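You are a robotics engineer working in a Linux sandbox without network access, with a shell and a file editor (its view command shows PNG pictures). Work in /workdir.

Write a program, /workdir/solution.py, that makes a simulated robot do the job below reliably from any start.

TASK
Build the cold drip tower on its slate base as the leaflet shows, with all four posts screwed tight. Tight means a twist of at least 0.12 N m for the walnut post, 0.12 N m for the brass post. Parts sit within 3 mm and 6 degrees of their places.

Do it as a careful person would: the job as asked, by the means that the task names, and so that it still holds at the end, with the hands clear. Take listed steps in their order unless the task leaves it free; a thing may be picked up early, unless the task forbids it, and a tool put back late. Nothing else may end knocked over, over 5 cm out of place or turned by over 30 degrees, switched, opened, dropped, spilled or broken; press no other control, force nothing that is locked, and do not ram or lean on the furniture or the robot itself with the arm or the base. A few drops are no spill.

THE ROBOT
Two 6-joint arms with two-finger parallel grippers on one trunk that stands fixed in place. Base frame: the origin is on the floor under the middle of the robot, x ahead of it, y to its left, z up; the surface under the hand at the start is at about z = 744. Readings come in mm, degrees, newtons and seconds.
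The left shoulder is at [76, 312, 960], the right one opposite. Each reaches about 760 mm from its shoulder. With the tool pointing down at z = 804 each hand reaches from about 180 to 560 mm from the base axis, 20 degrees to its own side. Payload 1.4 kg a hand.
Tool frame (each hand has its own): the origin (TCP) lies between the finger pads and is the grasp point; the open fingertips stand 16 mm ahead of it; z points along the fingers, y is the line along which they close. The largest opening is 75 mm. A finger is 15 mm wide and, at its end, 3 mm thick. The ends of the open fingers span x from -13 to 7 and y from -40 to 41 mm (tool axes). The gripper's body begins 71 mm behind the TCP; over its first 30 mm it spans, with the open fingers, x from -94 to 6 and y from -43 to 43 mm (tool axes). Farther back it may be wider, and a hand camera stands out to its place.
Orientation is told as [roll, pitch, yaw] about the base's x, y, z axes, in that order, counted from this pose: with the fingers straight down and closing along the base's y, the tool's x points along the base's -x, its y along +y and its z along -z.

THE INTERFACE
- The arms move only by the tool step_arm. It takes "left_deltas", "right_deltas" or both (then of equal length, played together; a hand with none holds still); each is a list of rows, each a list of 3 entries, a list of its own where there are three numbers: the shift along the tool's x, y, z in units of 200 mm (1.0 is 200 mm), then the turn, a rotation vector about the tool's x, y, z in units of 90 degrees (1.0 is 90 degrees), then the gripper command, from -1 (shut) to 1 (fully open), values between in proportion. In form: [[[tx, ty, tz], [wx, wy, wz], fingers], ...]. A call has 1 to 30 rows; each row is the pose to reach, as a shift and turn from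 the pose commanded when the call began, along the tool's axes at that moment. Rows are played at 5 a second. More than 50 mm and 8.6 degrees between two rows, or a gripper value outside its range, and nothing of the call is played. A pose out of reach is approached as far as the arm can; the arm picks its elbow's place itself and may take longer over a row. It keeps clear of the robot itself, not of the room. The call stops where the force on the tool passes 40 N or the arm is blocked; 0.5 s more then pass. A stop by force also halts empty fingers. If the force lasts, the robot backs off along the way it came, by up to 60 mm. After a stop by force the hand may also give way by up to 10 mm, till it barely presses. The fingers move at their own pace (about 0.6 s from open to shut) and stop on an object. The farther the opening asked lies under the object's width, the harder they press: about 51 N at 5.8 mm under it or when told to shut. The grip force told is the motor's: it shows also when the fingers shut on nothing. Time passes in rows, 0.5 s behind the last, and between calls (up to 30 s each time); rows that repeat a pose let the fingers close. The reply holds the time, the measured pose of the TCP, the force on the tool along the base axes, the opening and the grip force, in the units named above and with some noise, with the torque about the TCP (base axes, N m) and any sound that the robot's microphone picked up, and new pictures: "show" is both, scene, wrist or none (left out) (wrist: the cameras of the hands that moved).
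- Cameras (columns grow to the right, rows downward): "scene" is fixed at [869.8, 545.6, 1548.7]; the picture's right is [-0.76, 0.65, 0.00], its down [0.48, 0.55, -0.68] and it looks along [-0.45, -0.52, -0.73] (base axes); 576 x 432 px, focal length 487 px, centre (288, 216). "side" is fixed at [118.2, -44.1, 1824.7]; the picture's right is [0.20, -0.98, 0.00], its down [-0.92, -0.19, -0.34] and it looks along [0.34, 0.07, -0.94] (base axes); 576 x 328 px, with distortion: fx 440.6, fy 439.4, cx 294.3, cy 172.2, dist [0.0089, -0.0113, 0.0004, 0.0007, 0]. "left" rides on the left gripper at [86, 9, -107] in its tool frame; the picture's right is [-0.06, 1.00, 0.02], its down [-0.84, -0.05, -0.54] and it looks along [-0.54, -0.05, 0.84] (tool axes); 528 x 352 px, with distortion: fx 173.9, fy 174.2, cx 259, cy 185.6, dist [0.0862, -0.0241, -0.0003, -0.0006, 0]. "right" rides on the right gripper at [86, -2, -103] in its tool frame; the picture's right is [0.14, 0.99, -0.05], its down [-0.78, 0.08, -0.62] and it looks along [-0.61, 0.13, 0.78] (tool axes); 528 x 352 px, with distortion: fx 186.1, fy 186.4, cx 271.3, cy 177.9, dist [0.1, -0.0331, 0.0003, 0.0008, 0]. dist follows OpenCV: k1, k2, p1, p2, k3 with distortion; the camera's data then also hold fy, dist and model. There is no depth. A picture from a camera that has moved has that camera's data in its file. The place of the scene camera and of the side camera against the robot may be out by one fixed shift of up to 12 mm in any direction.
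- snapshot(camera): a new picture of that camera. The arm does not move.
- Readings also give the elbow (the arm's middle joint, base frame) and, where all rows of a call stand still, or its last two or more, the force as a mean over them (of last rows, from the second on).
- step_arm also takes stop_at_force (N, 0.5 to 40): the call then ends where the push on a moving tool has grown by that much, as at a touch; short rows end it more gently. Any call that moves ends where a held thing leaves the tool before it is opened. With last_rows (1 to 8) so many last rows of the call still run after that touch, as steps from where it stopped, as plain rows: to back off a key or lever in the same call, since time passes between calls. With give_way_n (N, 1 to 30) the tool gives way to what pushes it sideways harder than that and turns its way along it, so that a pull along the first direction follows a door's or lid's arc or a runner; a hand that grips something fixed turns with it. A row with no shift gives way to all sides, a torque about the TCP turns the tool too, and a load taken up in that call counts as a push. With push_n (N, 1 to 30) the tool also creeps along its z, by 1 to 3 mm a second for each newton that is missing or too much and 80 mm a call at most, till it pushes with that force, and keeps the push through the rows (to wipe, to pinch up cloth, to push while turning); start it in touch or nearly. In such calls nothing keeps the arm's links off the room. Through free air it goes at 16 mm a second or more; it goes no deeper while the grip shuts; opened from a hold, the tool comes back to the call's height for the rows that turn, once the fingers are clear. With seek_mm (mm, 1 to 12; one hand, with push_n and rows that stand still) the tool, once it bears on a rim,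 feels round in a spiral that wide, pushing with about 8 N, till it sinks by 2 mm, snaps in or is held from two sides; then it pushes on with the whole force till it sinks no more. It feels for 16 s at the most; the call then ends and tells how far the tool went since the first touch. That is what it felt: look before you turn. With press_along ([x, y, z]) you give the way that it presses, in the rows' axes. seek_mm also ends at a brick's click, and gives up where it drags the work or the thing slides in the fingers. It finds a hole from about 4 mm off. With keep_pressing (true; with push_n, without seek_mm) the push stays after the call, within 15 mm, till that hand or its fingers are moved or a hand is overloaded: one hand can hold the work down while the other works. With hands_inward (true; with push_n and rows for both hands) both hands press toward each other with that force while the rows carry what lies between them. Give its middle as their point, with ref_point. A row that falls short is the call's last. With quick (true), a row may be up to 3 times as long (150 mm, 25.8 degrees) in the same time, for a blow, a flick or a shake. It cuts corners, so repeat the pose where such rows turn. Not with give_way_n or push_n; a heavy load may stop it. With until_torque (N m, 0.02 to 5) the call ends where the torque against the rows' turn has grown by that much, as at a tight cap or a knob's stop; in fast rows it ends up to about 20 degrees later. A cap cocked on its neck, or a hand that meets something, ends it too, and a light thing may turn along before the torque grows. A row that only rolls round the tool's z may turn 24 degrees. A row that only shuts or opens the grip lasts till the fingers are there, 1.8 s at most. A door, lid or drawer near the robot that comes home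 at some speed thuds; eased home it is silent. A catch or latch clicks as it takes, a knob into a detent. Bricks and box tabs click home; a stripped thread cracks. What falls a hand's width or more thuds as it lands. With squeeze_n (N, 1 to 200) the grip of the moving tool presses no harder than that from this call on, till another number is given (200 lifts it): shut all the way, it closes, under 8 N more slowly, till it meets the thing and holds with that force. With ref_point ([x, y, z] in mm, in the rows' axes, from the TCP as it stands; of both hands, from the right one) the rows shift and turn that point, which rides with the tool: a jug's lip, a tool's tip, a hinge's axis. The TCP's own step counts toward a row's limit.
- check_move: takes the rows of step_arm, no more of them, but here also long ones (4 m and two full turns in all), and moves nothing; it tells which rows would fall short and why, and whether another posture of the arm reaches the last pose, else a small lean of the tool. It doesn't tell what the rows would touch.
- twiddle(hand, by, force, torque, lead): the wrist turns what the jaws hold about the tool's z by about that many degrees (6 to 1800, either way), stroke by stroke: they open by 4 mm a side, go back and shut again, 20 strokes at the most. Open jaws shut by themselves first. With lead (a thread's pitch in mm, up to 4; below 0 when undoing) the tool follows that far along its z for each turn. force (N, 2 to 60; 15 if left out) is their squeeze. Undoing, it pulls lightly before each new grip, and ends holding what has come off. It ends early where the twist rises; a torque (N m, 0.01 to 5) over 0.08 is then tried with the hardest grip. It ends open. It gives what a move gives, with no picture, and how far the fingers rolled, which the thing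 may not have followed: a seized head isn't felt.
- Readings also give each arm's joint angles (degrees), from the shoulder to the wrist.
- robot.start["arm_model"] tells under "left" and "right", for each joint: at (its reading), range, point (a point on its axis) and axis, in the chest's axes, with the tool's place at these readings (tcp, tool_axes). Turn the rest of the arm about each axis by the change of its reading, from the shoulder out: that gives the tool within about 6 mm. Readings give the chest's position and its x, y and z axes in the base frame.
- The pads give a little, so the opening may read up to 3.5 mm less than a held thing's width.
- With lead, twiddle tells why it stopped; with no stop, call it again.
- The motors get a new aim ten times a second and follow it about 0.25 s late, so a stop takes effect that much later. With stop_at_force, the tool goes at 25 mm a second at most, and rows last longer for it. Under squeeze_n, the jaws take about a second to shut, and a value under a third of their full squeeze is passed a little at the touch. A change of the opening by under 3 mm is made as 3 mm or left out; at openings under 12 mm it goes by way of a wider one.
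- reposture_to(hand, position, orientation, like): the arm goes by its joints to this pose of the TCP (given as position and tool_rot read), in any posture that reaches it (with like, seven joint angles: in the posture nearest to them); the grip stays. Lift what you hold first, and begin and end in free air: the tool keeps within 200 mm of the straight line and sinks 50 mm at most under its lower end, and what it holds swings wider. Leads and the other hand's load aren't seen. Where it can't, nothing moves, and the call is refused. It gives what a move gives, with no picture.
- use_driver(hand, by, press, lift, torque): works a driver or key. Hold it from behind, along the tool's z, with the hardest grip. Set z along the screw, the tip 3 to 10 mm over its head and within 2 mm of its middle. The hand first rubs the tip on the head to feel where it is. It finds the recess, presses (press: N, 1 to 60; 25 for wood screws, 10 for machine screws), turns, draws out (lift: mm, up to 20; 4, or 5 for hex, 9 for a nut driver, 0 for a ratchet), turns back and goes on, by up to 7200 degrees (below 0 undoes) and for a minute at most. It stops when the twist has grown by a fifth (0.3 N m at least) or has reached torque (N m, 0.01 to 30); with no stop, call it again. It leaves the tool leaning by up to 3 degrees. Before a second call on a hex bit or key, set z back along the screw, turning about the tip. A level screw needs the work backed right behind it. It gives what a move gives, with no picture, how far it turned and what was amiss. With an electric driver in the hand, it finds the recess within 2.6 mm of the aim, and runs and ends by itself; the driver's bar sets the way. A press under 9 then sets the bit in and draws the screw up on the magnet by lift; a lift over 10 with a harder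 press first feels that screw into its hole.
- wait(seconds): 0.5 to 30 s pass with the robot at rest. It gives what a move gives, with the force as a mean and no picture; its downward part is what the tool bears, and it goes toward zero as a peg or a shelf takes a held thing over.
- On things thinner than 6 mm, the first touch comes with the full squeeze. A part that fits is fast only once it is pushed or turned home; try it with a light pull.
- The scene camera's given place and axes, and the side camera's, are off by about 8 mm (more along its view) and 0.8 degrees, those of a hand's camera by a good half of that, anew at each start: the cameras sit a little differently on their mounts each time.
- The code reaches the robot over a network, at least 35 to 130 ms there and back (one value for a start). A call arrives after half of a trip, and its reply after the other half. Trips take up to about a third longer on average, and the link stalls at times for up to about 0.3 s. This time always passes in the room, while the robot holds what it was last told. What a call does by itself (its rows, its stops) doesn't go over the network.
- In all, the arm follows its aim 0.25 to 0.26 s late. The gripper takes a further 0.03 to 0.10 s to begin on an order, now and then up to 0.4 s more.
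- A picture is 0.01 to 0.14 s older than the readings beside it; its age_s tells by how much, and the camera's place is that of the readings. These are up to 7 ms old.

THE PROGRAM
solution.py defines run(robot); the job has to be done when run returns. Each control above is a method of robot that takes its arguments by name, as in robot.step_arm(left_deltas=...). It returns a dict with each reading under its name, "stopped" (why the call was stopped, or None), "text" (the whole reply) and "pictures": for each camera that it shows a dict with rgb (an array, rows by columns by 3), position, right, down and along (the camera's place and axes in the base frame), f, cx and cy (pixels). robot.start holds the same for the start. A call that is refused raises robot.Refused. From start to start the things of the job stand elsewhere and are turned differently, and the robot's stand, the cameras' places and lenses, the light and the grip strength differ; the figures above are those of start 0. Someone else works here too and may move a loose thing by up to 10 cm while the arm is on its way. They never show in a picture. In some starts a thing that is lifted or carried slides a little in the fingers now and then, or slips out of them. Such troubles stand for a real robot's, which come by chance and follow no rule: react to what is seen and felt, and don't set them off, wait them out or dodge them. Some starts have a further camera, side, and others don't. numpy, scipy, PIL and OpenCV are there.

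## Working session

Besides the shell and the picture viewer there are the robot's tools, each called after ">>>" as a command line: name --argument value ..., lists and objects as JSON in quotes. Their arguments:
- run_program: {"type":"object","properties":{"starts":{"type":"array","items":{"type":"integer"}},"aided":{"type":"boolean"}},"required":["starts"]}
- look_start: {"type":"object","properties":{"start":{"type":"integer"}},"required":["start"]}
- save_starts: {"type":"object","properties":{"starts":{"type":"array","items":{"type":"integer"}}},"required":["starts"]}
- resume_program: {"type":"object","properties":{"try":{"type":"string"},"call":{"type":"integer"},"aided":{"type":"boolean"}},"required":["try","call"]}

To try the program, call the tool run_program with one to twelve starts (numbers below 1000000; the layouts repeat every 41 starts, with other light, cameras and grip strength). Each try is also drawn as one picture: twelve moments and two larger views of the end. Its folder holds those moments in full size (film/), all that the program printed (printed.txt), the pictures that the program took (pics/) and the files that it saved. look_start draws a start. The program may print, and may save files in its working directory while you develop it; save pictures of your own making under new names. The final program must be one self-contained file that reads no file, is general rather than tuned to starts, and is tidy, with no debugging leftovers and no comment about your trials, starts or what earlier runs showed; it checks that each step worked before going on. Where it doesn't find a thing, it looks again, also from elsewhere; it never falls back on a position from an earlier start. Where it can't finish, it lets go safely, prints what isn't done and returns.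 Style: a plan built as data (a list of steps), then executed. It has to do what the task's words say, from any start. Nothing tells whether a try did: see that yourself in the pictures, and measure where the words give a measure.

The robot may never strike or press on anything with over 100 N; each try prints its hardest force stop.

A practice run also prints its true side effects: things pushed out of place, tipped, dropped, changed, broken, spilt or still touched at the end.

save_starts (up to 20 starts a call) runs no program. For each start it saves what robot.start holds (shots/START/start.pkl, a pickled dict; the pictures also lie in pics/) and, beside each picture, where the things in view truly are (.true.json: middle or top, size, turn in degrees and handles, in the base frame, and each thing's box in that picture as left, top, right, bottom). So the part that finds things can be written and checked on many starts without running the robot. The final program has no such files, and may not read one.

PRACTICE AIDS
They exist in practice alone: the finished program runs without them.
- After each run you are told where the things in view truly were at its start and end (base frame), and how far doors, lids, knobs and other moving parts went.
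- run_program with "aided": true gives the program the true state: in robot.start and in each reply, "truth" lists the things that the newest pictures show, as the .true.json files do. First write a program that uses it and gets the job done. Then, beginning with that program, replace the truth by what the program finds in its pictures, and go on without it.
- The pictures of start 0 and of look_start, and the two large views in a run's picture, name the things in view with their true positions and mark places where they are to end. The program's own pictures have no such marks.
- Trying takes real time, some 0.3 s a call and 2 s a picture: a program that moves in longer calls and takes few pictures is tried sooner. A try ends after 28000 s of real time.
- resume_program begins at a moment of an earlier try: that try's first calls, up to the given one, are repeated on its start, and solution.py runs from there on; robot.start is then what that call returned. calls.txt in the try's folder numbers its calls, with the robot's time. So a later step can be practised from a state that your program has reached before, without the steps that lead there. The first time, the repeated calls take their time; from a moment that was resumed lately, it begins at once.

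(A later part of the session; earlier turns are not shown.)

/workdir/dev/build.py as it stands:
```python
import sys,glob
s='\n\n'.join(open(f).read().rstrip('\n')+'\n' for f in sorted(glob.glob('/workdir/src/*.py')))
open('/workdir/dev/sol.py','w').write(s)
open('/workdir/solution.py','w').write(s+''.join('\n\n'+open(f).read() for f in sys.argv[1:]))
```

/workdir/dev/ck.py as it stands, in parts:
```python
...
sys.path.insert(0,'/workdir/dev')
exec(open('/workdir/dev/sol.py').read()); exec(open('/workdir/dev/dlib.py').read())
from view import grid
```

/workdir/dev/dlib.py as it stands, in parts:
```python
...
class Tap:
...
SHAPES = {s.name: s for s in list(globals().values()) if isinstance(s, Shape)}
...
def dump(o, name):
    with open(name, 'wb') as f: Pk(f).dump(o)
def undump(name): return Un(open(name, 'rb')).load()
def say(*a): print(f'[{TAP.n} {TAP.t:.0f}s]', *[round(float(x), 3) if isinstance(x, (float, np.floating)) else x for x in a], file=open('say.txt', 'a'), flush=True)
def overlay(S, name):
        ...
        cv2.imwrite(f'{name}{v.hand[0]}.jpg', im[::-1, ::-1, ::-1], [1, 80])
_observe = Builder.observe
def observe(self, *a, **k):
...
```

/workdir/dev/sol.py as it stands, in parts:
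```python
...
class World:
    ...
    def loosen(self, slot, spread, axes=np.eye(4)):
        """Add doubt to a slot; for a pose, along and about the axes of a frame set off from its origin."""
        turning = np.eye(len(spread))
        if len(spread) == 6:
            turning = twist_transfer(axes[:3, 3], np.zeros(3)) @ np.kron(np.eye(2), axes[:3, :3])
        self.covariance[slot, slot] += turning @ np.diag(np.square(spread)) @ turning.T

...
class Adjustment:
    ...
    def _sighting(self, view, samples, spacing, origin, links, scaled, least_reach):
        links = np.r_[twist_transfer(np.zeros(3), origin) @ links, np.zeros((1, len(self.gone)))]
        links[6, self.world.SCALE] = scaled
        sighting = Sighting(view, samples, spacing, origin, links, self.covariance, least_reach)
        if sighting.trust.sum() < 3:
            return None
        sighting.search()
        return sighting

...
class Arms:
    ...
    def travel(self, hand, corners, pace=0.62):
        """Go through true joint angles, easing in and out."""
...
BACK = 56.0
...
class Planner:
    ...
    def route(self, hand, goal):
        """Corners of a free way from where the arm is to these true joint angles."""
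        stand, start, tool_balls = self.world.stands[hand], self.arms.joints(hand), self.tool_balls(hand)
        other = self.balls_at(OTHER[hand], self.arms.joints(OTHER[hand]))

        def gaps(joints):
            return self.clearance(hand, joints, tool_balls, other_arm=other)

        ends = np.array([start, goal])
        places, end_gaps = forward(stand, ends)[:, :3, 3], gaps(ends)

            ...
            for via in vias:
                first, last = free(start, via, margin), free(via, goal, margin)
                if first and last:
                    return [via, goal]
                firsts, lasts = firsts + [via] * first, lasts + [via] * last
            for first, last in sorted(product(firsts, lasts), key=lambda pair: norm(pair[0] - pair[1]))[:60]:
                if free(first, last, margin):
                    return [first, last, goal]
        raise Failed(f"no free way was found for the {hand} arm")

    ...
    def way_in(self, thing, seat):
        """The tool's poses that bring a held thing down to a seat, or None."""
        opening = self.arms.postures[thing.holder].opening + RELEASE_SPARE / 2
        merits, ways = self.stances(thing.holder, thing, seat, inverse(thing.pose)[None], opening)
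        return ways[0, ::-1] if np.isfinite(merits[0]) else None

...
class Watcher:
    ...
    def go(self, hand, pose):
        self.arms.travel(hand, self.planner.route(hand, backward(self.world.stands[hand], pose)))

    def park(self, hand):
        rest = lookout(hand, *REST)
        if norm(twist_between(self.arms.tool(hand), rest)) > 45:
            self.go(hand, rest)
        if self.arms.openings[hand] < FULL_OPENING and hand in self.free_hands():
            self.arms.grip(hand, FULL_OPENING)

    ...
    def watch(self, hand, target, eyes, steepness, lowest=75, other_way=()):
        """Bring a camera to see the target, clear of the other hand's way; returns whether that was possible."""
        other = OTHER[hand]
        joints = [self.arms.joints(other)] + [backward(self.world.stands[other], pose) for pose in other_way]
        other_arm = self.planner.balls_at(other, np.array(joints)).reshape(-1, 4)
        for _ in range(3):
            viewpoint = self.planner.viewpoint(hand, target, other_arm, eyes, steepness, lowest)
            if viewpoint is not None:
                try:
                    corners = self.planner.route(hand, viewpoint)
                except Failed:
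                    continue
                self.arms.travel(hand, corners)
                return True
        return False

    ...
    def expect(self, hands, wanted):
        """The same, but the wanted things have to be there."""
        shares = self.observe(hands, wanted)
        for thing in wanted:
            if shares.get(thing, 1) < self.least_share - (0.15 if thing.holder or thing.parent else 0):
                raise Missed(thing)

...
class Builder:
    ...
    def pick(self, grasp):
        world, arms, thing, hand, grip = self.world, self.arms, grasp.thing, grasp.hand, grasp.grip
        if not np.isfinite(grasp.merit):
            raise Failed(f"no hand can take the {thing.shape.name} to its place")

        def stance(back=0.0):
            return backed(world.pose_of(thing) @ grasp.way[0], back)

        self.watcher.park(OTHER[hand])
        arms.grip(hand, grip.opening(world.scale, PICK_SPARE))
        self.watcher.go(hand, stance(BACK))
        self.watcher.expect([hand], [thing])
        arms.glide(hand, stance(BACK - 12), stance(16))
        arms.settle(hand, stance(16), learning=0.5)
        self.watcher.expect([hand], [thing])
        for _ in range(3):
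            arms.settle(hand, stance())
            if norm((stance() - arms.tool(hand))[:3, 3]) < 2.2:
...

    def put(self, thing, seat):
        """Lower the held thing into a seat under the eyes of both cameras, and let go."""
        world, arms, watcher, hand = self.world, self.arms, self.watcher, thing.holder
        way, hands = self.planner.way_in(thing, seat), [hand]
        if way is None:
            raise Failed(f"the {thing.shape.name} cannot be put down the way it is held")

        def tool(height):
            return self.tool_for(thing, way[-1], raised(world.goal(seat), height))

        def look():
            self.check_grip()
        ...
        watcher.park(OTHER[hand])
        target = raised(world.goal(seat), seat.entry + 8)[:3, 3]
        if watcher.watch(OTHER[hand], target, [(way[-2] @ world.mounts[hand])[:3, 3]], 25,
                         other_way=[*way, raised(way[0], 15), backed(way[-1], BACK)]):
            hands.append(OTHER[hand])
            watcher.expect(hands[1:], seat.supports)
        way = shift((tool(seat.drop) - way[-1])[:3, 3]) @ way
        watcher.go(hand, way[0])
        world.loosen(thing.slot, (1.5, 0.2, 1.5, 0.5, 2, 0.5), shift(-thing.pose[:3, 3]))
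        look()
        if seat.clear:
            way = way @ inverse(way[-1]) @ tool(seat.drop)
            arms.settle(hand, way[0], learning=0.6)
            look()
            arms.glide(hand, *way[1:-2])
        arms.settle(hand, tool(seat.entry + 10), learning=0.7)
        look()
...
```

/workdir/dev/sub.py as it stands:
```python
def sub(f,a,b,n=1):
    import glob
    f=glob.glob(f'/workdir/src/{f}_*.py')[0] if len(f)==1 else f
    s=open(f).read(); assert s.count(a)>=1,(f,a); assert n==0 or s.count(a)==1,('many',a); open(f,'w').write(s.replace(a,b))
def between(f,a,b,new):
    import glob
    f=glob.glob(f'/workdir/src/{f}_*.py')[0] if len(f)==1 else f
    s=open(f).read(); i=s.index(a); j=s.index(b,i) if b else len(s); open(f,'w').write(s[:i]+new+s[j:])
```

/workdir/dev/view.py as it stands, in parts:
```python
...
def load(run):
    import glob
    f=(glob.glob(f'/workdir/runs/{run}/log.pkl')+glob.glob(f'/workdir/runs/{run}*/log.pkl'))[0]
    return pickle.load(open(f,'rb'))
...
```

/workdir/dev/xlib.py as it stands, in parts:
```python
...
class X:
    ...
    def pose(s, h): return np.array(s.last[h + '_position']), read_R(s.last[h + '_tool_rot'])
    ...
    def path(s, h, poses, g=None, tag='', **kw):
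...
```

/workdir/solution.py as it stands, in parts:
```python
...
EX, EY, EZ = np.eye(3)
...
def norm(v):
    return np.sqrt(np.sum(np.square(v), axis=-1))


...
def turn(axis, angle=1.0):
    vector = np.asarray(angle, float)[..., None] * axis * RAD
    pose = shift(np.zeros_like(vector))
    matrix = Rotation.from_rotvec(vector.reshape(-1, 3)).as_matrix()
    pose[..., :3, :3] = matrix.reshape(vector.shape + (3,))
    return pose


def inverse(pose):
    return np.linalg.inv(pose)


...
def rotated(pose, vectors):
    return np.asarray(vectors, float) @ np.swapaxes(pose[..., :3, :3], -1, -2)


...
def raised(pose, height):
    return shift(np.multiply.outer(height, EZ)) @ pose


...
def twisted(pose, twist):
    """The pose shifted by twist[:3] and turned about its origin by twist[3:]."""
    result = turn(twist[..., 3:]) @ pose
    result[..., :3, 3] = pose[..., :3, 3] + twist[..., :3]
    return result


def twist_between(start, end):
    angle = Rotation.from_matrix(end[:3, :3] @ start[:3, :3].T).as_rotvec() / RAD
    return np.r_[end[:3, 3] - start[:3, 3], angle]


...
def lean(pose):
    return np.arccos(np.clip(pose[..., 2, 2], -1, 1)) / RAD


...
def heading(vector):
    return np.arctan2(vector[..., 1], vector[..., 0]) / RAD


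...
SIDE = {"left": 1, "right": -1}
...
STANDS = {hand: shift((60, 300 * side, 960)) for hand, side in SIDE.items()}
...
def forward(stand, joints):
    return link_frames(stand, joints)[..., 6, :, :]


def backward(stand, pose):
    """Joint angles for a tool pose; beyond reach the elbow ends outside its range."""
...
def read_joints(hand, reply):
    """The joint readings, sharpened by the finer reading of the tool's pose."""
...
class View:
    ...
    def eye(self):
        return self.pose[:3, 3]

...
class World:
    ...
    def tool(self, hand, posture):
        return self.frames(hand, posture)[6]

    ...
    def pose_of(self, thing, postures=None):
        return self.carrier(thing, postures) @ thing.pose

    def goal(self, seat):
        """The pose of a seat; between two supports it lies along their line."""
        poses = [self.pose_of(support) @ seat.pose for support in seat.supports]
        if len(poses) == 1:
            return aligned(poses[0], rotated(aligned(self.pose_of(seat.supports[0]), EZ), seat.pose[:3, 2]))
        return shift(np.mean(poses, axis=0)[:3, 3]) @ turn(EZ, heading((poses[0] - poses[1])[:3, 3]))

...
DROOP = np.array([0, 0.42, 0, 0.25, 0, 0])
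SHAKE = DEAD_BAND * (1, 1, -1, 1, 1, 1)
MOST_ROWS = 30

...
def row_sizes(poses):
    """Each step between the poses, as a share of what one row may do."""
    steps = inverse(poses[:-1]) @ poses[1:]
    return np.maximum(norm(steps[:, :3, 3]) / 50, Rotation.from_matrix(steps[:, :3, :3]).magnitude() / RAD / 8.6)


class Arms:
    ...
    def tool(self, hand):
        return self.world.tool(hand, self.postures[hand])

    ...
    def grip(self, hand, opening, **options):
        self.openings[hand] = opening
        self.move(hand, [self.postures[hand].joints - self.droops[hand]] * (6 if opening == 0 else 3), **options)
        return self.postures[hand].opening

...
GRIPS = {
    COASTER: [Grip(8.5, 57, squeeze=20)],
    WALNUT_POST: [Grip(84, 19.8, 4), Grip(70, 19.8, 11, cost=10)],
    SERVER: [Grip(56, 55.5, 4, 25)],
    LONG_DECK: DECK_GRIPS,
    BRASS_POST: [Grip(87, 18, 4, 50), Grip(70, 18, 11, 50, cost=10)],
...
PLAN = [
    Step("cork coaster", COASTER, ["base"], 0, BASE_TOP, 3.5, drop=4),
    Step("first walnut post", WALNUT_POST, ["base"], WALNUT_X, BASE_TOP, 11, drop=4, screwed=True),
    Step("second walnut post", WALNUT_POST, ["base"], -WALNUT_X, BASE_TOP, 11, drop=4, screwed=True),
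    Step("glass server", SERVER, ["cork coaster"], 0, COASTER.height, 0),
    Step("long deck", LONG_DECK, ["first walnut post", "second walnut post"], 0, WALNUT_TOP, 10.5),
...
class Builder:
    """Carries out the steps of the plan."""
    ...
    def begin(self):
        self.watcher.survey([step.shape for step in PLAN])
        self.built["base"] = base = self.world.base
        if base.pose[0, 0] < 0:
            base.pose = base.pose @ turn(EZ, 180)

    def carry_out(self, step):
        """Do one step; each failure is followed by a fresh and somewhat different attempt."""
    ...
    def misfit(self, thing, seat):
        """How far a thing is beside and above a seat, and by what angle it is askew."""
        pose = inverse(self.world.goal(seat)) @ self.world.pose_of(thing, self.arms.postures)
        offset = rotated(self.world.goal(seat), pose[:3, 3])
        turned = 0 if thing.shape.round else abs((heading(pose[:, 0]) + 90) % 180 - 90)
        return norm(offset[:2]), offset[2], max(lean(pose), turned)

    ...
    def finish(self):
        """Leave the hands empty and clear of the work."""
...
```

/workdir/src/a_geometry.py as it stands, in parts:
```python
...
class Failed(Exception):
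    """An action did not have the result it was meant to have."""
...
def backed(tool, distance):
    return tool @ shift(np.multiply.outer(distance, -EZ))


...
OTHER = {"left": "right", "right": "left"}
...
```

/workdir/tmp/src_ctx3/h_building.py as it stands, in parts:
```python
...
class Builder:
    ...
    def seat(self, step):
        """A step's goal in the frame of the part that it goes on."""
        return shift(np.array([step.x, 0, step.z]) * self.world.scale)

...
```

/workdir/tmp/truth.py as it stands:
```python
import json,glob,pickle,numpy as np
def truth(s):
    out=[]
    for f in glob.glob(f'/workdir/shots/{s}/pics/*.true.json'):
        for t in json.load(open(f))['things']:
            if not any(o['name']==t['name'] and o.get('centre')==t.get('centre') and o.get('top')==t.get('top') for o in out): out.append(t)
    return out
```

```bash
cd /workdir && cat > /tmp/e.py <<'E'
import sys; sys.path.insert(0,'/workdir/dev')
from sub import *
sub('e','MOST_ROWS = 30','FADING = np.r_[np.linspace(1.6, 0.4, 12), 0]\nMOST_ROWS = 30')
f='/workdir/dev/dlib.py'
between(f,'_observe = Builder',None,'''LAST = {}
def nm(t): return t.shape.name.replace(' ', '_')
def hook(owner, name, after=None, before=None):
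    old = globals()[name] if owner is None else getattr(owner, name)
    def new(*a, **k):
        memo = before(*a, **k) if before else None
        r = old(*a, **k)
        if after: after(r, memo, *a, **k)
        return r
    if owner is None: globals()[name] = new
    else: setattr(owner, name, new)
hook(None, 'shown_shares', before=lambda S: LAST.update(S=S))
def _obs(r, m, W, hands, wanted):
    overlay(LAST['S'], f'o{TAP.n:04d}')
    say(' obs', ''.join(h[0] for h in hands), ' '.join(f'{nm(t)}={r.get(t, -1):.2f}' for t in wanted), '|', ' '.join(f'{nm(t)}={v:.2f}' for t, v in r.items() if t not in wanted), 'upd', twist_between(m, wanted[0].pose).round(1), 's', W.world.scale)
hook(Watcher, 'observe', _obs, lambda W, hands, wanted: wanted[0].pose)
def _mis(r, m, b, t, seat):
    R = b.world.goal(seat); p = inverse(R) @ b.world.pose_of(t, b.arms.postures); key = (TAP.n, round(r[0], 2))
    if r[0] < 30 and LAST.get('m') != key: say('  MISFIT', nm(t), 'held' if t.holder else 'free', rotated(R, p[:3, 3]).round(1), 'askew', round(r[2], 1), 'entry', round(seat.entry, 1))
    LAST['m'] = key
hook(Builder, 'misfit', _mis)
hook(Arms, 'settle', lambda r, m, A, h, pose, learning=0: say(' settle', h[0], twist_between(pose, A.tool(h)).round(1), 'miss', r, 'droop', m), lambda A, h, *a, **k: A.droops[h])
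hook(Arms, 'lower', lambda r, m, A, h, pose, depth, c=0: say(' lower', h[0], depth, c, twist_between(raised(pose, -depth), A.tool(h)).round(1), A.postures[h].opening))
hook(Arms, 'grip', lambda r, m, A, h, o, **k: say(' grip', h[0], o, k, '->', r, A.reply[h + '_finger_force']) if o == 0 else 0)
hook(Arms, 'follow', lambda r, m, A, h, poses: say(' follow', h[0], len(poses), twist_between(poses[-1], A.tool(h)).round(1), 'tz', A.reply[h + '_torque'][2]))
hook(Arms, 'travel', lambda r, m, A, h, c: say(' travel', h[0], len(c), A.tool(h)[:3, 3].round(), twist_between(forward(A.world.stands[h], c[-1]), A.tool(h)).round(1)))
hook(Planner, 'grasp', lambda g, m, P, t, seat, sp: say(' plan', nm(t), P.world.pose_of(t)[:3, 3].round(), 'lean', round(lean(P.world.pose_of(t))), g.hand, 'tilt', round(heading(-g.way[0][2, [2, 0]])), 'grip', GRIPS[t.shape].index(g.grip), 'merit', round(g.merit, 1), 'RELAY' * (g.seat is not seat)))
hook(Planner, 'sweep', lambda r, m, *a: say(' sweep', r[0], len(r[1]) * 8 - 8, 180 - lean(r[1][0])))
hook(Watcher, 'seek', lambda r, m, W, sh, where=None: say('SEEK', [s.name for s in sh], where, '->', [(nm(t), t.pose[:3, 3].round(), round(lean(t.pose))) for t in W.world.things if t not in m]), lambda W, *a: list(W.world.things))
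hook(Builder, 'recover', before=lambda b, f: say('FAILED', f[-1], 'in', '>'.join(x.name for x in traceback.extract_tb(f[-1].__traceback__) if x.name != 'new')))
hook(Builder, 'carry_out', lambda r, m, b, s: say('DONE', s.name, round(TAP.t - m), 's'), lambda b, s: (checkpoint(b, s), say('STEP', s.name), TAP.t)[2])
def key_of(o): return '_'.join(str(round(x / 4)) for x in o['left_position'] + o['right_position'])
def checkpoint(b, step):
    b.next = PLAN.index(step); dump(b, f'c{TAP.n:04d}.pkl'); o = b.arms.reply
    print(TAP.n, TAP.t, *o['left_position'], *o['right_position'], file=open('index.txt', 'a'))
def boot(robot):
    global TAP
    TAP = Tap(robot); o = robot.start
    if o['time'] > 1:
        for f in sorted(glob.glob('/workdir/runs/*/index.txt'))[::-1]:
            for row in np.loadtxt(f, ndmin=2):
                if abs(row[1] - o['time']) < 35 and norm(row[2:] - (o['left_position'] + o['right_position'])) < 2:
                    TAP.n = int(row[0]); say('resumed', f); return undump(f'{f[:-9]}c{TAP.n:04d}.pkl')
    b = Builder(TAP); b.begin(); b.next = 0; say('scale', b.world.scale, len(b.world.things)); return b
def main(b):
    try:
        for step in PLAN[b.next:LIMIT]: b.carry_out(step)
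    except Failed as f: print('STOPPED', step.name, f); say('STOPPED', f)
    b.finish()
LIMIT = 99
def run(robot):
    t0 = time.time()
    try: main(boot(robot))
    except Exception: traceback.print_exc(limit=-3, file=__import__('sys').stdout); say('CRASH', traceback.format_exc())
    say('END real', round(time.time() - t0), 'cpu', round(time.process_time())); pickle.dump(TAP.log, open('calls.pkl', 'wb'))
''')
E
python3 /tmp/e.py && echo "LIMIT=5" > dev/lim.py && python3 dev/build.py dev/dlib.py dev/lim.py && python3 - <<'E'
import sys; sys.path.insert(0,'/workdir/tmp')
from truth import truth
for s,n in((25,'deck'),(34,'deck'),(17,'nozzle')):
    T=truth(s); print(s,[(t['name'][:12],t['centre'],t['yaw'],t['tilt']) for t in T if n in t['name'] or 'base' in t['name']])
    import numpy as np
    c=min([t for t in T if n in t['name']],key=lambda t:abs(t['centre'][1]))['centre']; print('   ',[(t['name'][:12],t['centre']) for t in T if 0<np.linalg.norm(np.subtract(t['centre'],c))<130])
E
cat > dev/fake.py <<'E'
"""dry run: ideal arms, no vision"""
import os; os.environ['OMP_NUM_THREADS']=os.environ['OPENBLAS_NUM_THREADS']='1'
import sys; sys.path.insert(0,'/workdir'); sys.path.insert(0,'/workdir/dev')
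os.system('rm -rf /tmp/fake; mkdir /tmp/fake'); os.chdir('/tmp/fake')
import solution as S; sys.modules['sol']=S
from solution import *
from view import load
d=sys.argv[1] if len(sys.argv)>1 else '010_start43'
class Fake:
    Refused=RuntimeError; width=0
    def __init__(s): s.start=load(d)[0]['o']; s.o=dict(s.start); s.T={h:forward(STANDS[h],read_joints(h,s.start)) for h in SIDE}
    def step_arm(s,**kw):
        for h in SIDE:
            if h+'_deltas' in kw:
                r=kw[h+'_deltas']; P=np.array([np.eye(4)]+[twisted(np.eye(4),np.r_[np.array(a)*200,np.array(b)*90]) for a,b,c in r]); assert row_sizes(P).max()<1
                s.T[h]=T=s.T[h]@P[-1]; q=backward(STANDS[h],T)+DROOP; T=forward(STANDS[h],q); k=SIDE[h]; shut=r[-1][2]==-1
                s.o.update({h+'_position':list(T[:3,3]),h+'_tool_rot':Rotation.from_matrix((T@turn(EY,180))[:3,:3]).as_euler('xyz',degrees=True),h+'_joint angles':[-k*q[0],q[1],0,q[2]+90,q[3],k*q[4]+90,-k*q[5]],h+'_gripper_width':s.width if shut else (r[-1][2]+1)*37.5,'stopped':None,'time':s.o['time']+len(r)/5+.6,h+'_torque':[0,0,shut*np.random.rand()]})
        return dict(s.o)
    def snapshot(s,camera): return {'pictures':s.start['pictures']}
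def fsurvey(w,v,sh):
    w2=pickle.load(open(f'/workdir/tmp/f{d}.pkl','rb'))[0]; w.__dict__.update(w2.__dict__); w.bare=w.top; w.pegs=[]
    for t in w.things: t.shape=SHAPES[t.shape.name]
S.survey=fsurvey; S.track=lambda w,v,th,*a:dict.fromkeys(th,.9); S.overlay=lambda *a:0; S.LAST['S']=0; S.LIMIT=99; S.checkpoint=lambda *a:0
f=Fake(); hook(Builder,'pick',before=lambda b,g:setattr(f,'width',g.grip.width*b.world.scale))
Builder.is_seated=lambda b,t,s,p=0:b.misfit(t,s)[0]<3
S.run(f)
E
time python3 dev/fake.py; grep -E "DONE|FAIL|STOP|CRASH|plan" /tmp/fake/say.txt | cut -c1-150 | tail -20
```

```text
25 [('slate tower ', [530.0, -48.0, 757.0], -7.0, 0), ('long deck', [364.0, 15.0, 753.0], 80.0, 0), ('short deck', [465.0, 180.0, 757.0], 94.0, 0)]
    []
34 [('slate tower ', [535.0, -10.0, 758.0], -99.0, 0), ('long deck', [338.0, -338.0, 764.0], 86.0, 0), ('short deck', [362.0, 23.0, 749.0], 87.0, 0)]
    []
17 [('slate tower ', [436.0, 47.0, 746.0], 175.0, 0), ('drip nozzle', [580.0, -297.0, 742.0], -73.0, 95)]
    []
[646 1154s]  plan drip_nozzle [ 341. -414.  760.] lean 0 right tilt 36 grip 0 merit -13.2 
[681 1209s] DONE drip nozzle 69 s
[681 1209s]  plan walnut_cover [ 246. -389.  759.] lean 0 right tilt 42 grip 0 merit -12.9 
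[684 1220s]  plan walnut_cover [ 246. -389.  759.] lean 0 right tilt 42 grip 0 merit -12.9 
[712 1268s] DONE walnut cover 58 s
[712 1268s]  plan brass_finial [342. 276. 759.] lean 0 left tilt 12 grip 0 merit -27.4 RELAY
[712 1268s]  plan brass_finial [413. 358. 759.] lean 0 left tilt 12 grip 0 merit -27.1 RELAY
[716 1279s]  plan brass_finial [413. 358. 759.] lean 0 left tilt 12 grip 0 merit -27.1 RELAY
[745 1323s]  plan brass_finial [342. 276. 759.] lean 0 left tilt 6 grip 0 merit -28.0 RELAY
[745 1323s]  plan brass_finial [364. 185. 759.] lean 0 right tilt 48 grip 0 merit -12.2 
[749 1332s]  plan brass_finial [364. 185. 759.] lean 0 right tilt 48 grip 0 merit -12.2 
[761 1352s] FAILED no free way was found for the right arm in carry_out>bring>put>go>route
[765 1362s] FAILED no free way was found for the right arm in carry_out>bring>put>go>route
[779 1394s]  plan brass_finial [342. 276. 759.] lean 0 left tilt 6 grip 0 merit -14.0 RELAY
[779 1394s]  plan brass_finial [ 402. -444.  750.] lean 0 right tilt 48 grip 0 merit -7.5 
[781 1398s]  plan brass_finial [ 402. -444.  750.] lean 0 right tilt 48 grip 0 merit -9.7 
[812 1446s] DONE first finial 178 s
[812 1446s]  plan brass_finial [342. 276. 759.] lean 0 left tilt 42 grip 0 merit -12.9 
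[816 1456s]  plan brass_finial [342. 276. 759.] lean 0 left tilt 42 grip 0 merit -12.9 
[847 1507s] DONE second finial 61 s
real	2m23.583s
user	2m22.304s
sys	0m0.455s
```

```bash
cd /workdir && cat > /tmp/e.py <<'E'
import sys; sys.path.insert(0,'/workdir/dev')
from sub import *
between('i','''        watcher.park(OTHER[hand])
        target =''','''        world.loosen(thing.slot, (1.5, 0.2''','''        hands = self.arrive(hand, seat, way)
''')
sub('i','way, hands = self.planner.way_in(thing, seat), [hand]','way = self.planner.way_in(thing, seat)')
sub('i','''    def put(self, thing, seat):''','''    def arrive(self, hand, seat, way):
        """Bring the hand to the start of its way in, and the other hand to watch; returns those that can see."""
        world, watcher, other = self.world, self.watcher, OTHER[hand]
        start = inverse(world.goal(seat)) @ way[0]

        def watch():
            return watcher.watch(other, raised(world.goal(seat), seat.entry + 8)[:3, 3],
                                 [(way[-2] @ world.mounts[hand])[:3, 3]], 25,
                                 other_way=[*way, raised(way[0], 15), backed(way[-1], BACK)])

        watching = watch()
        if watching:
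            watcher.expect([other], seat.supports)
        if not watching or watcher.route(hand, world.goal(seat) @ start) is None:
            watcher.park(other)
            watching = False
        watcher.go(hand, world.goal(seat) @ start)
        return [hand, other] if watching or watch() else [hand]

    def put(self, thing, seat):''')
sub('f','''        raise Failed(f"no free way was found for the {hand} arm")''','''        return None''')
sub('f','to these true joint angles."""\n        stand, start','to these true joint angles, or None."""\n        stand, start')
between('h','    def go(','    def park','''    def route(self, hand, pose):
        return self.planner.route(hand, backward(self.world.stands[hand], pose))

    def go(self, hand, pose):
        corners = self.route(hand, pose) or self.route(hand, pose)
        if not corners:
            raise Failed(f"no free way was found for the {hand} arm")
        self.arms.travel(hand, corners)

''')
between('h','            if viewpoint is not None:','                self.arms.travel','''            corners = viewpoint is not None and self.planner.route(hand, viewpoint)
            if corners:
''')
E
python3 /tmp/e.py && python3 dev/build.py dev/dlib.py && timeout 25 python3 dev/fake.py; grep -E "DONE|FAIL|STOP|CRASH" /tmp/fake/say.txt | cut -c1-150 | tail -3
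```

```text
[278 456s] DONE long deck 61 s
[336 552s] DONE first brass post 95 s
[395 650s] DONE second brass post 98 s
```

>>> run_program --starts '[43,52,69,81]' --aided true

```text
start 43: the program ran to its end; ended at 159 s after 80 calls; force stops 0; side effects: none; picture: runs/016_start43/film.png
truly, at the start (base frame, mm): slate tower base middle [391.0, -4.0, 760.0], turned -78.0 degrees; cork coaster middle [215.0, -215.0, 759.0], turned -39.0 degrees; glass server middle [305.0, -218.0, 789.0], turned 122.0 degrees; long deck middle [233.0, 120.0, 765.0], turned 46.0 degrees; short deck middle [360.0, 175.0, 760.0], turned 97.0 degrees; black seat ring middle [248.0, 237.0, 762.0], turned -145.0 degrees; brass finial middle [339.0, 275.0, 767.0], turned -162.0 degrees; black seat ring middle [363.0, 338.0, 762.0], turned -100.0 degrees; brass finial middle [411.0, 358.0, 767.0], turned -120.0 degrees; amber grounds glass middle [383.0, -232.0, 787.0], turned -89.0 degrees; white filter middle [202.0, -305.0, 774.0], turned -153.0 degrees; drip spreader middle [297.0, -319.0, 762.0], turned -7.0 degrees; blue water glass middle [403.0, -297.0, 793.0], turned -97.0 degrees; drip nozzle middle [333.0, -418.0, 792.0], turned -94.0 degrees; walnut cover middle [237.0, -393.0, 767.0], turned 61.0 degrees; walnut post middle [464.0, 226.0, 807.0], turned 57.0 degrees
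truly, at the end (base frame, mm): slate tower base middle [391.0, -4.0, 760.0], turned -78.0 degrees; cork coaster middle [215.0, -215.0, 759.0], turned -39.0 degrees; glass server middle [305.0, -218.0, 789.0], turned 122.0 degrees; long deck middle [233.0, 120.0, 765.0], turned 46.0 degrees; short deck middle [360.0, 175.0, 760.0], turned 97.0 degrees; black seat ring middle [248.0, 237.0, 762.0], turned -145.0 degrees; brass finial middle [339.0, 275.0, 767.0], turned -162.0 degrees; black seat ring middle [363.0, 338.0, 762.0], turned -100.0 degrees; brass finial middle [411.0, 358.0, 767.0], turned -120.0 degrees; amber grounds glass middle [383.0, -232.0, 787.0], turned -89.0 degrees; white filter middle [202.0, -305.0, 774.0], turned -153.0 degrees; drip spreader middle [297.0, -319.0, 762.0], turned -7.0 degrees; blue water glass middle [403.0, -297.0, 793.0], turned -97.0 degrees; drip nozzle middle [333.0, -418.0, 792.0], turned -94.0 degrees; walnut cover middle [237.0, -393.0, 767.0], turned 61.0 degrees; walnut post middle [464.0, 226.0, 807.0], turned 57.0 degrees
STOPPED cork coaster the right arm was stopped: out of reach
While clearing the hands: the right arm was stopped: out of reach.
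While clearing the hands: the right arm was stopped: out of reach.
While clearing the hands: the right arm was stopped: out of reach.

start 52: the program ran to its end; ended at 1599 s after 986 calls; force stops 0; side effects: none; picture: runs/016_start52/film.png
truly, at the start (base frame, mm): slate tower base middle [376.0, 96.0, 751.0], turned 92.0 degrees; cork coaster middle [328.0, 456.0, 750.0], turned 128.0 degrees; glass server middle [517.0, 385.0, 783.0], turned 110.0 degrees; long deck middle [349.0, -230.0, 758.0], turned 91.0 degrees; short deck middle [462.0, -249.0, 752.0], turned 103.0 degrees; black seat ring middle [344.0, -68.0, 754.0], turned -116.0 degrees; brass finial middle [357.0, -113.0, 759.0], turned -99.0 degrees; black seat ring middle [471.0, -123.0, 754.0], turned -50.0 degrees; brass finial middle [586.0, -82.0, 759.0], turned -21.0 degrees; amber grounds glass middle [409.0, 446.0, 780.0], turned -7.0 degrees; white filter middle [332.0, 381.0, 767.0], turned -50.0 degrees; drip spreader middle [431.0, 371.0, 753.0], turned -132.0 degrees; blue water glass middle [537.0, 469.0, 788.0], turned 121.0 degrees; drip nozzle middle [561.0, 254.0, 787.0], turned 159.0 degrees; walnut cover middle [300.0, 240.0, 759.0], turned 14.0 degrees; walnut post middle [553.0, -285.0, 802.0], turned -144.0 degrees
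truly, at the end (base frame, mm): slate tower base middle [376.0, 95.0, 751.0], turned 92.0 degrees; cork coaster middle [376.0, 95.0, 761.0], turned -30.0 degrees; glass server middle [503.0, 16.0, 772.0], turned 128.0 degrees; long deck middle [349.0, -230.0, 758.0], turned 91.0 degrees; short deck middle [462.0, -249.0, 752.0], turned 103.0 degrees; black seat ring middle [344.0, -68.0, 754.0], turned -116.0 degrees; brass finial middle [357.0, -113.0, 759.0], turned -99.0 degrees; black seat ring middle [471.0, -123.0, 754.0], turned -50.0 degrees; brass finial middle [586.0, -82.0, 759.0], turned -21.0 degrees; amber grounds glass middle [409.0, 446.0, 780.0], turned -7.0 degrees; white filter middle [332.0, 381.0, 767.0], turned -50.0 degrees; drip spreader middle [431.0, 371.0, 753.0], turned -132.0 degrees; blue water glass middle [537.0, 469.0, 788.0], turned 121.0 degrees; drip nozzle middle [561.0, 254.0, 787.0], turned 159.0 degrees; walnut cover middle [300.0, 240.0, 759.0], turned 14.0 degrees; walnut post middle [373.0, 171.0, 813.0], turned -138.0 degrees
STOPPED glass server the glass server did not go into its place
While clearing the hands: the glass server did not go into its place.

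start 69: the program ran to its end; ended at 1504 s after 981 calls; force stops 0; side effects: tower leg1 is still touched; picture: runs/016_start69/film.png
truly, at the start (base frame, mm): slate tower base middle [416.0, -78.0, 763.0], turned 97.0 degrees; cork coaster middle [323.0, -223.0, 762.0], turned 80.0 degrees; glass server middle [522.0, -215.0, 791.0], turned -43.0 degrees; long deck middle [222.0, 78.0, 765.0], turned 97.0 degrees; short deck middle [466.0, 83.0, 763.0], turned 2.0 degrees; black seat ring middle [258.0, 318.0, 765.0], turned -134.0 degrees; brass finial middle [391.0, 250.0, 770.0], turned -115.0 degrees; black seat ring middle [274.0, 242.0, 765.0], turned -153.0 degrees; brass finial middle [352.0, 279.0, 770.0], turned 111.0 degrees; amber grounds glass middle [427.0, -220.0, 789.0], turned -5.0 degrees; white filter middle [357.0, -300.0, 777.0], turned -64.0 degrees; drip spreader middle [453.0, -301.0, 765.0], turned 154.0 degrees; blue water glass middle [529.0, -306.0, 795.0], turned -4.0 degrees; drip nozzle middle [328.0, -457.0, 785.0], turned 124.0 degrees; walnut cover middle [433.0, -401.0, 770.0], turned -95.0 degrees; walnut post middle [451.0, 179.0, 809.0], turned -118.0 degrees
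truly, at the end (base frame, mm): slate tower base middle [416.0, -78.0, 763.0], turned 97.0 degrees; cork coaster middle [416.0, -78.0, 771.0], turned 147.0 degrees; glass server middle [522.0, -215.0, 791.0], turned -43.0 degrees; long deck middle [222.0, 78.0, 765.0], turned 97.0 degrees; short deck middle [466.0, 83.0, 763.0], turned 2.0 degrees; black seat ring middle [258.0, 318.0, 765.0], turned -134.0 degrees; brass finial middle [391.0, 250.0, 770.0], turned -115.0 degrees; black seat ring middle [274.0, 242.0, 765.0], turned -153.0 degrees; brass finial middle [352.0, 279.0, 770.0], turned 111.0 degrees; amber grounds glass middle [427.0, -220.0, 789.0], turned -5.0 degrees; white filter middle [357.0, -300.0, 777.0], turned -64.0 degrees; drip spreader middle [453.0, -301.0, 765.0], turned 154.0 degrees; blue water glass middle [529.0, -306.0, 795.0], turned -4.0 degrees; drip nozzle middle [328.0, -457.0, 785.0], turned 124.0 degrees; walnut cover middle [433.0, -401.0, 770.0], turned -95.0 degrees; walnut post middle [451.0, 179.0, 809.0], turned -118.0 degrees
STOPPED first walnut post the walnut post did not go into its place
While clearing the hands: the walnut post did not go into its place.
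While clearing the hands: the walnut post did not go into its place.
While clearing the hands: the walnut post did not go into its place.

start 81: the program ran to its end; ended at 2047 s after 1052 calls; force stops 0; side effects: tower rod0 is still touched; tower grounds is still touched; picture: runs/016_start81/film.png
truly, at the start (base frame, mm): slate tower base middle [446.0, 39.0, 762.0], turned 170.0 degrees; cork coaster middle [312.0, 436.0, 760.0], turned 147.0 degrees; glass server middle [490.0, 420.0, 793.0], turned -129.0 degrees; long deck middle [337.0, -259.0, 768.0], turned 92.0 degrees; short deck middle [428.0, -264.0, 762.0], turned 82.0 degrees; black seat ring middle [320.0, -102.0, 764.0], turned -110.0 degrees; brass finial middle [459.0, -94.0, 769.0], turned -48.0 degrees; black seat ring middle [407.0, -138.0, 764.0], turned -36.0 degrees; brass finial middle [471.0, -162.0, 769.0], turned -87.0 degrees; amber grounds glass middle [402.0, 463.0, 791.0], turned 9.0 degrees; white filter middle [312.0, 323.0, 778.0], turned 59.0 degrees; drip spreader middle [394.0, 318.0, 764.0], turned -100.0 degrees; blue water glass middle [479.0, 338.0, 798.0], turned -78.0 degrees; drip nozzle middle [552.0, 233.0, 797.0], turned 93.0 degrees; walnut cover middle [448.0, 268.0, 770.0], turned 33.0 degrees; walnut post middle [535.0, -121.0, 813.0], turned 180.0 degrees
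truly, at the end (base frame, mm): slate tower base middle [445.0, 39.0, 762.0], turned 170.0 degrees; cork coaster middle [445.0, 38.0, 771.0], turned 95.0 degrees; glass server middle [442.0, 38.0, 813.0], turned 151.0 degrees; long deck middle [298.0, 83.0, 758.0], turned 59.0 degrees; short deck middle [428.0, -264.0, 762.0], turned 82.0 degrees; black seat ring middle [320.0, -102.0, 764.0], turned -110.0 degrees; brass finial middle [459.0, -94.0, 769.0], turned -48.0 degrees; black seat ring middle [299.0, 82.0, 759.0], turned 30.0 degrees; brass finial middle [471.0, -162.0, 769.0], turned -87.0 degrees; amber grounds glass middle [300.0, 81.0, 788.0], turned 48.0 degrees; white filter middle [300.0, 83.0, 794.0], turned 90.0 degrees; drip spreader middle [394.0, 318.0, 764.0], turned -100.0 degrees; blue water glass middle [479.0, 338.0, 798.0], turned -78.0 degrees; drip nozzle middle [552.0, 233.0, 797.0], turned 93.0 degrees; walnut cover middle [448.0, 268.0, 770.0], turned 33.0 degrees; walnut post middle [521.0, 26.0, 824.0], turned 143.0 degrees
STOPPED white filter the white filter is not seen where it should be
While clearing the hands: the left arm was stopped: out of reach.
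While clearing the hands: the left arm was stopped: out of reach.
While clearing the hands: the left arm was stopped: out of reach.
```

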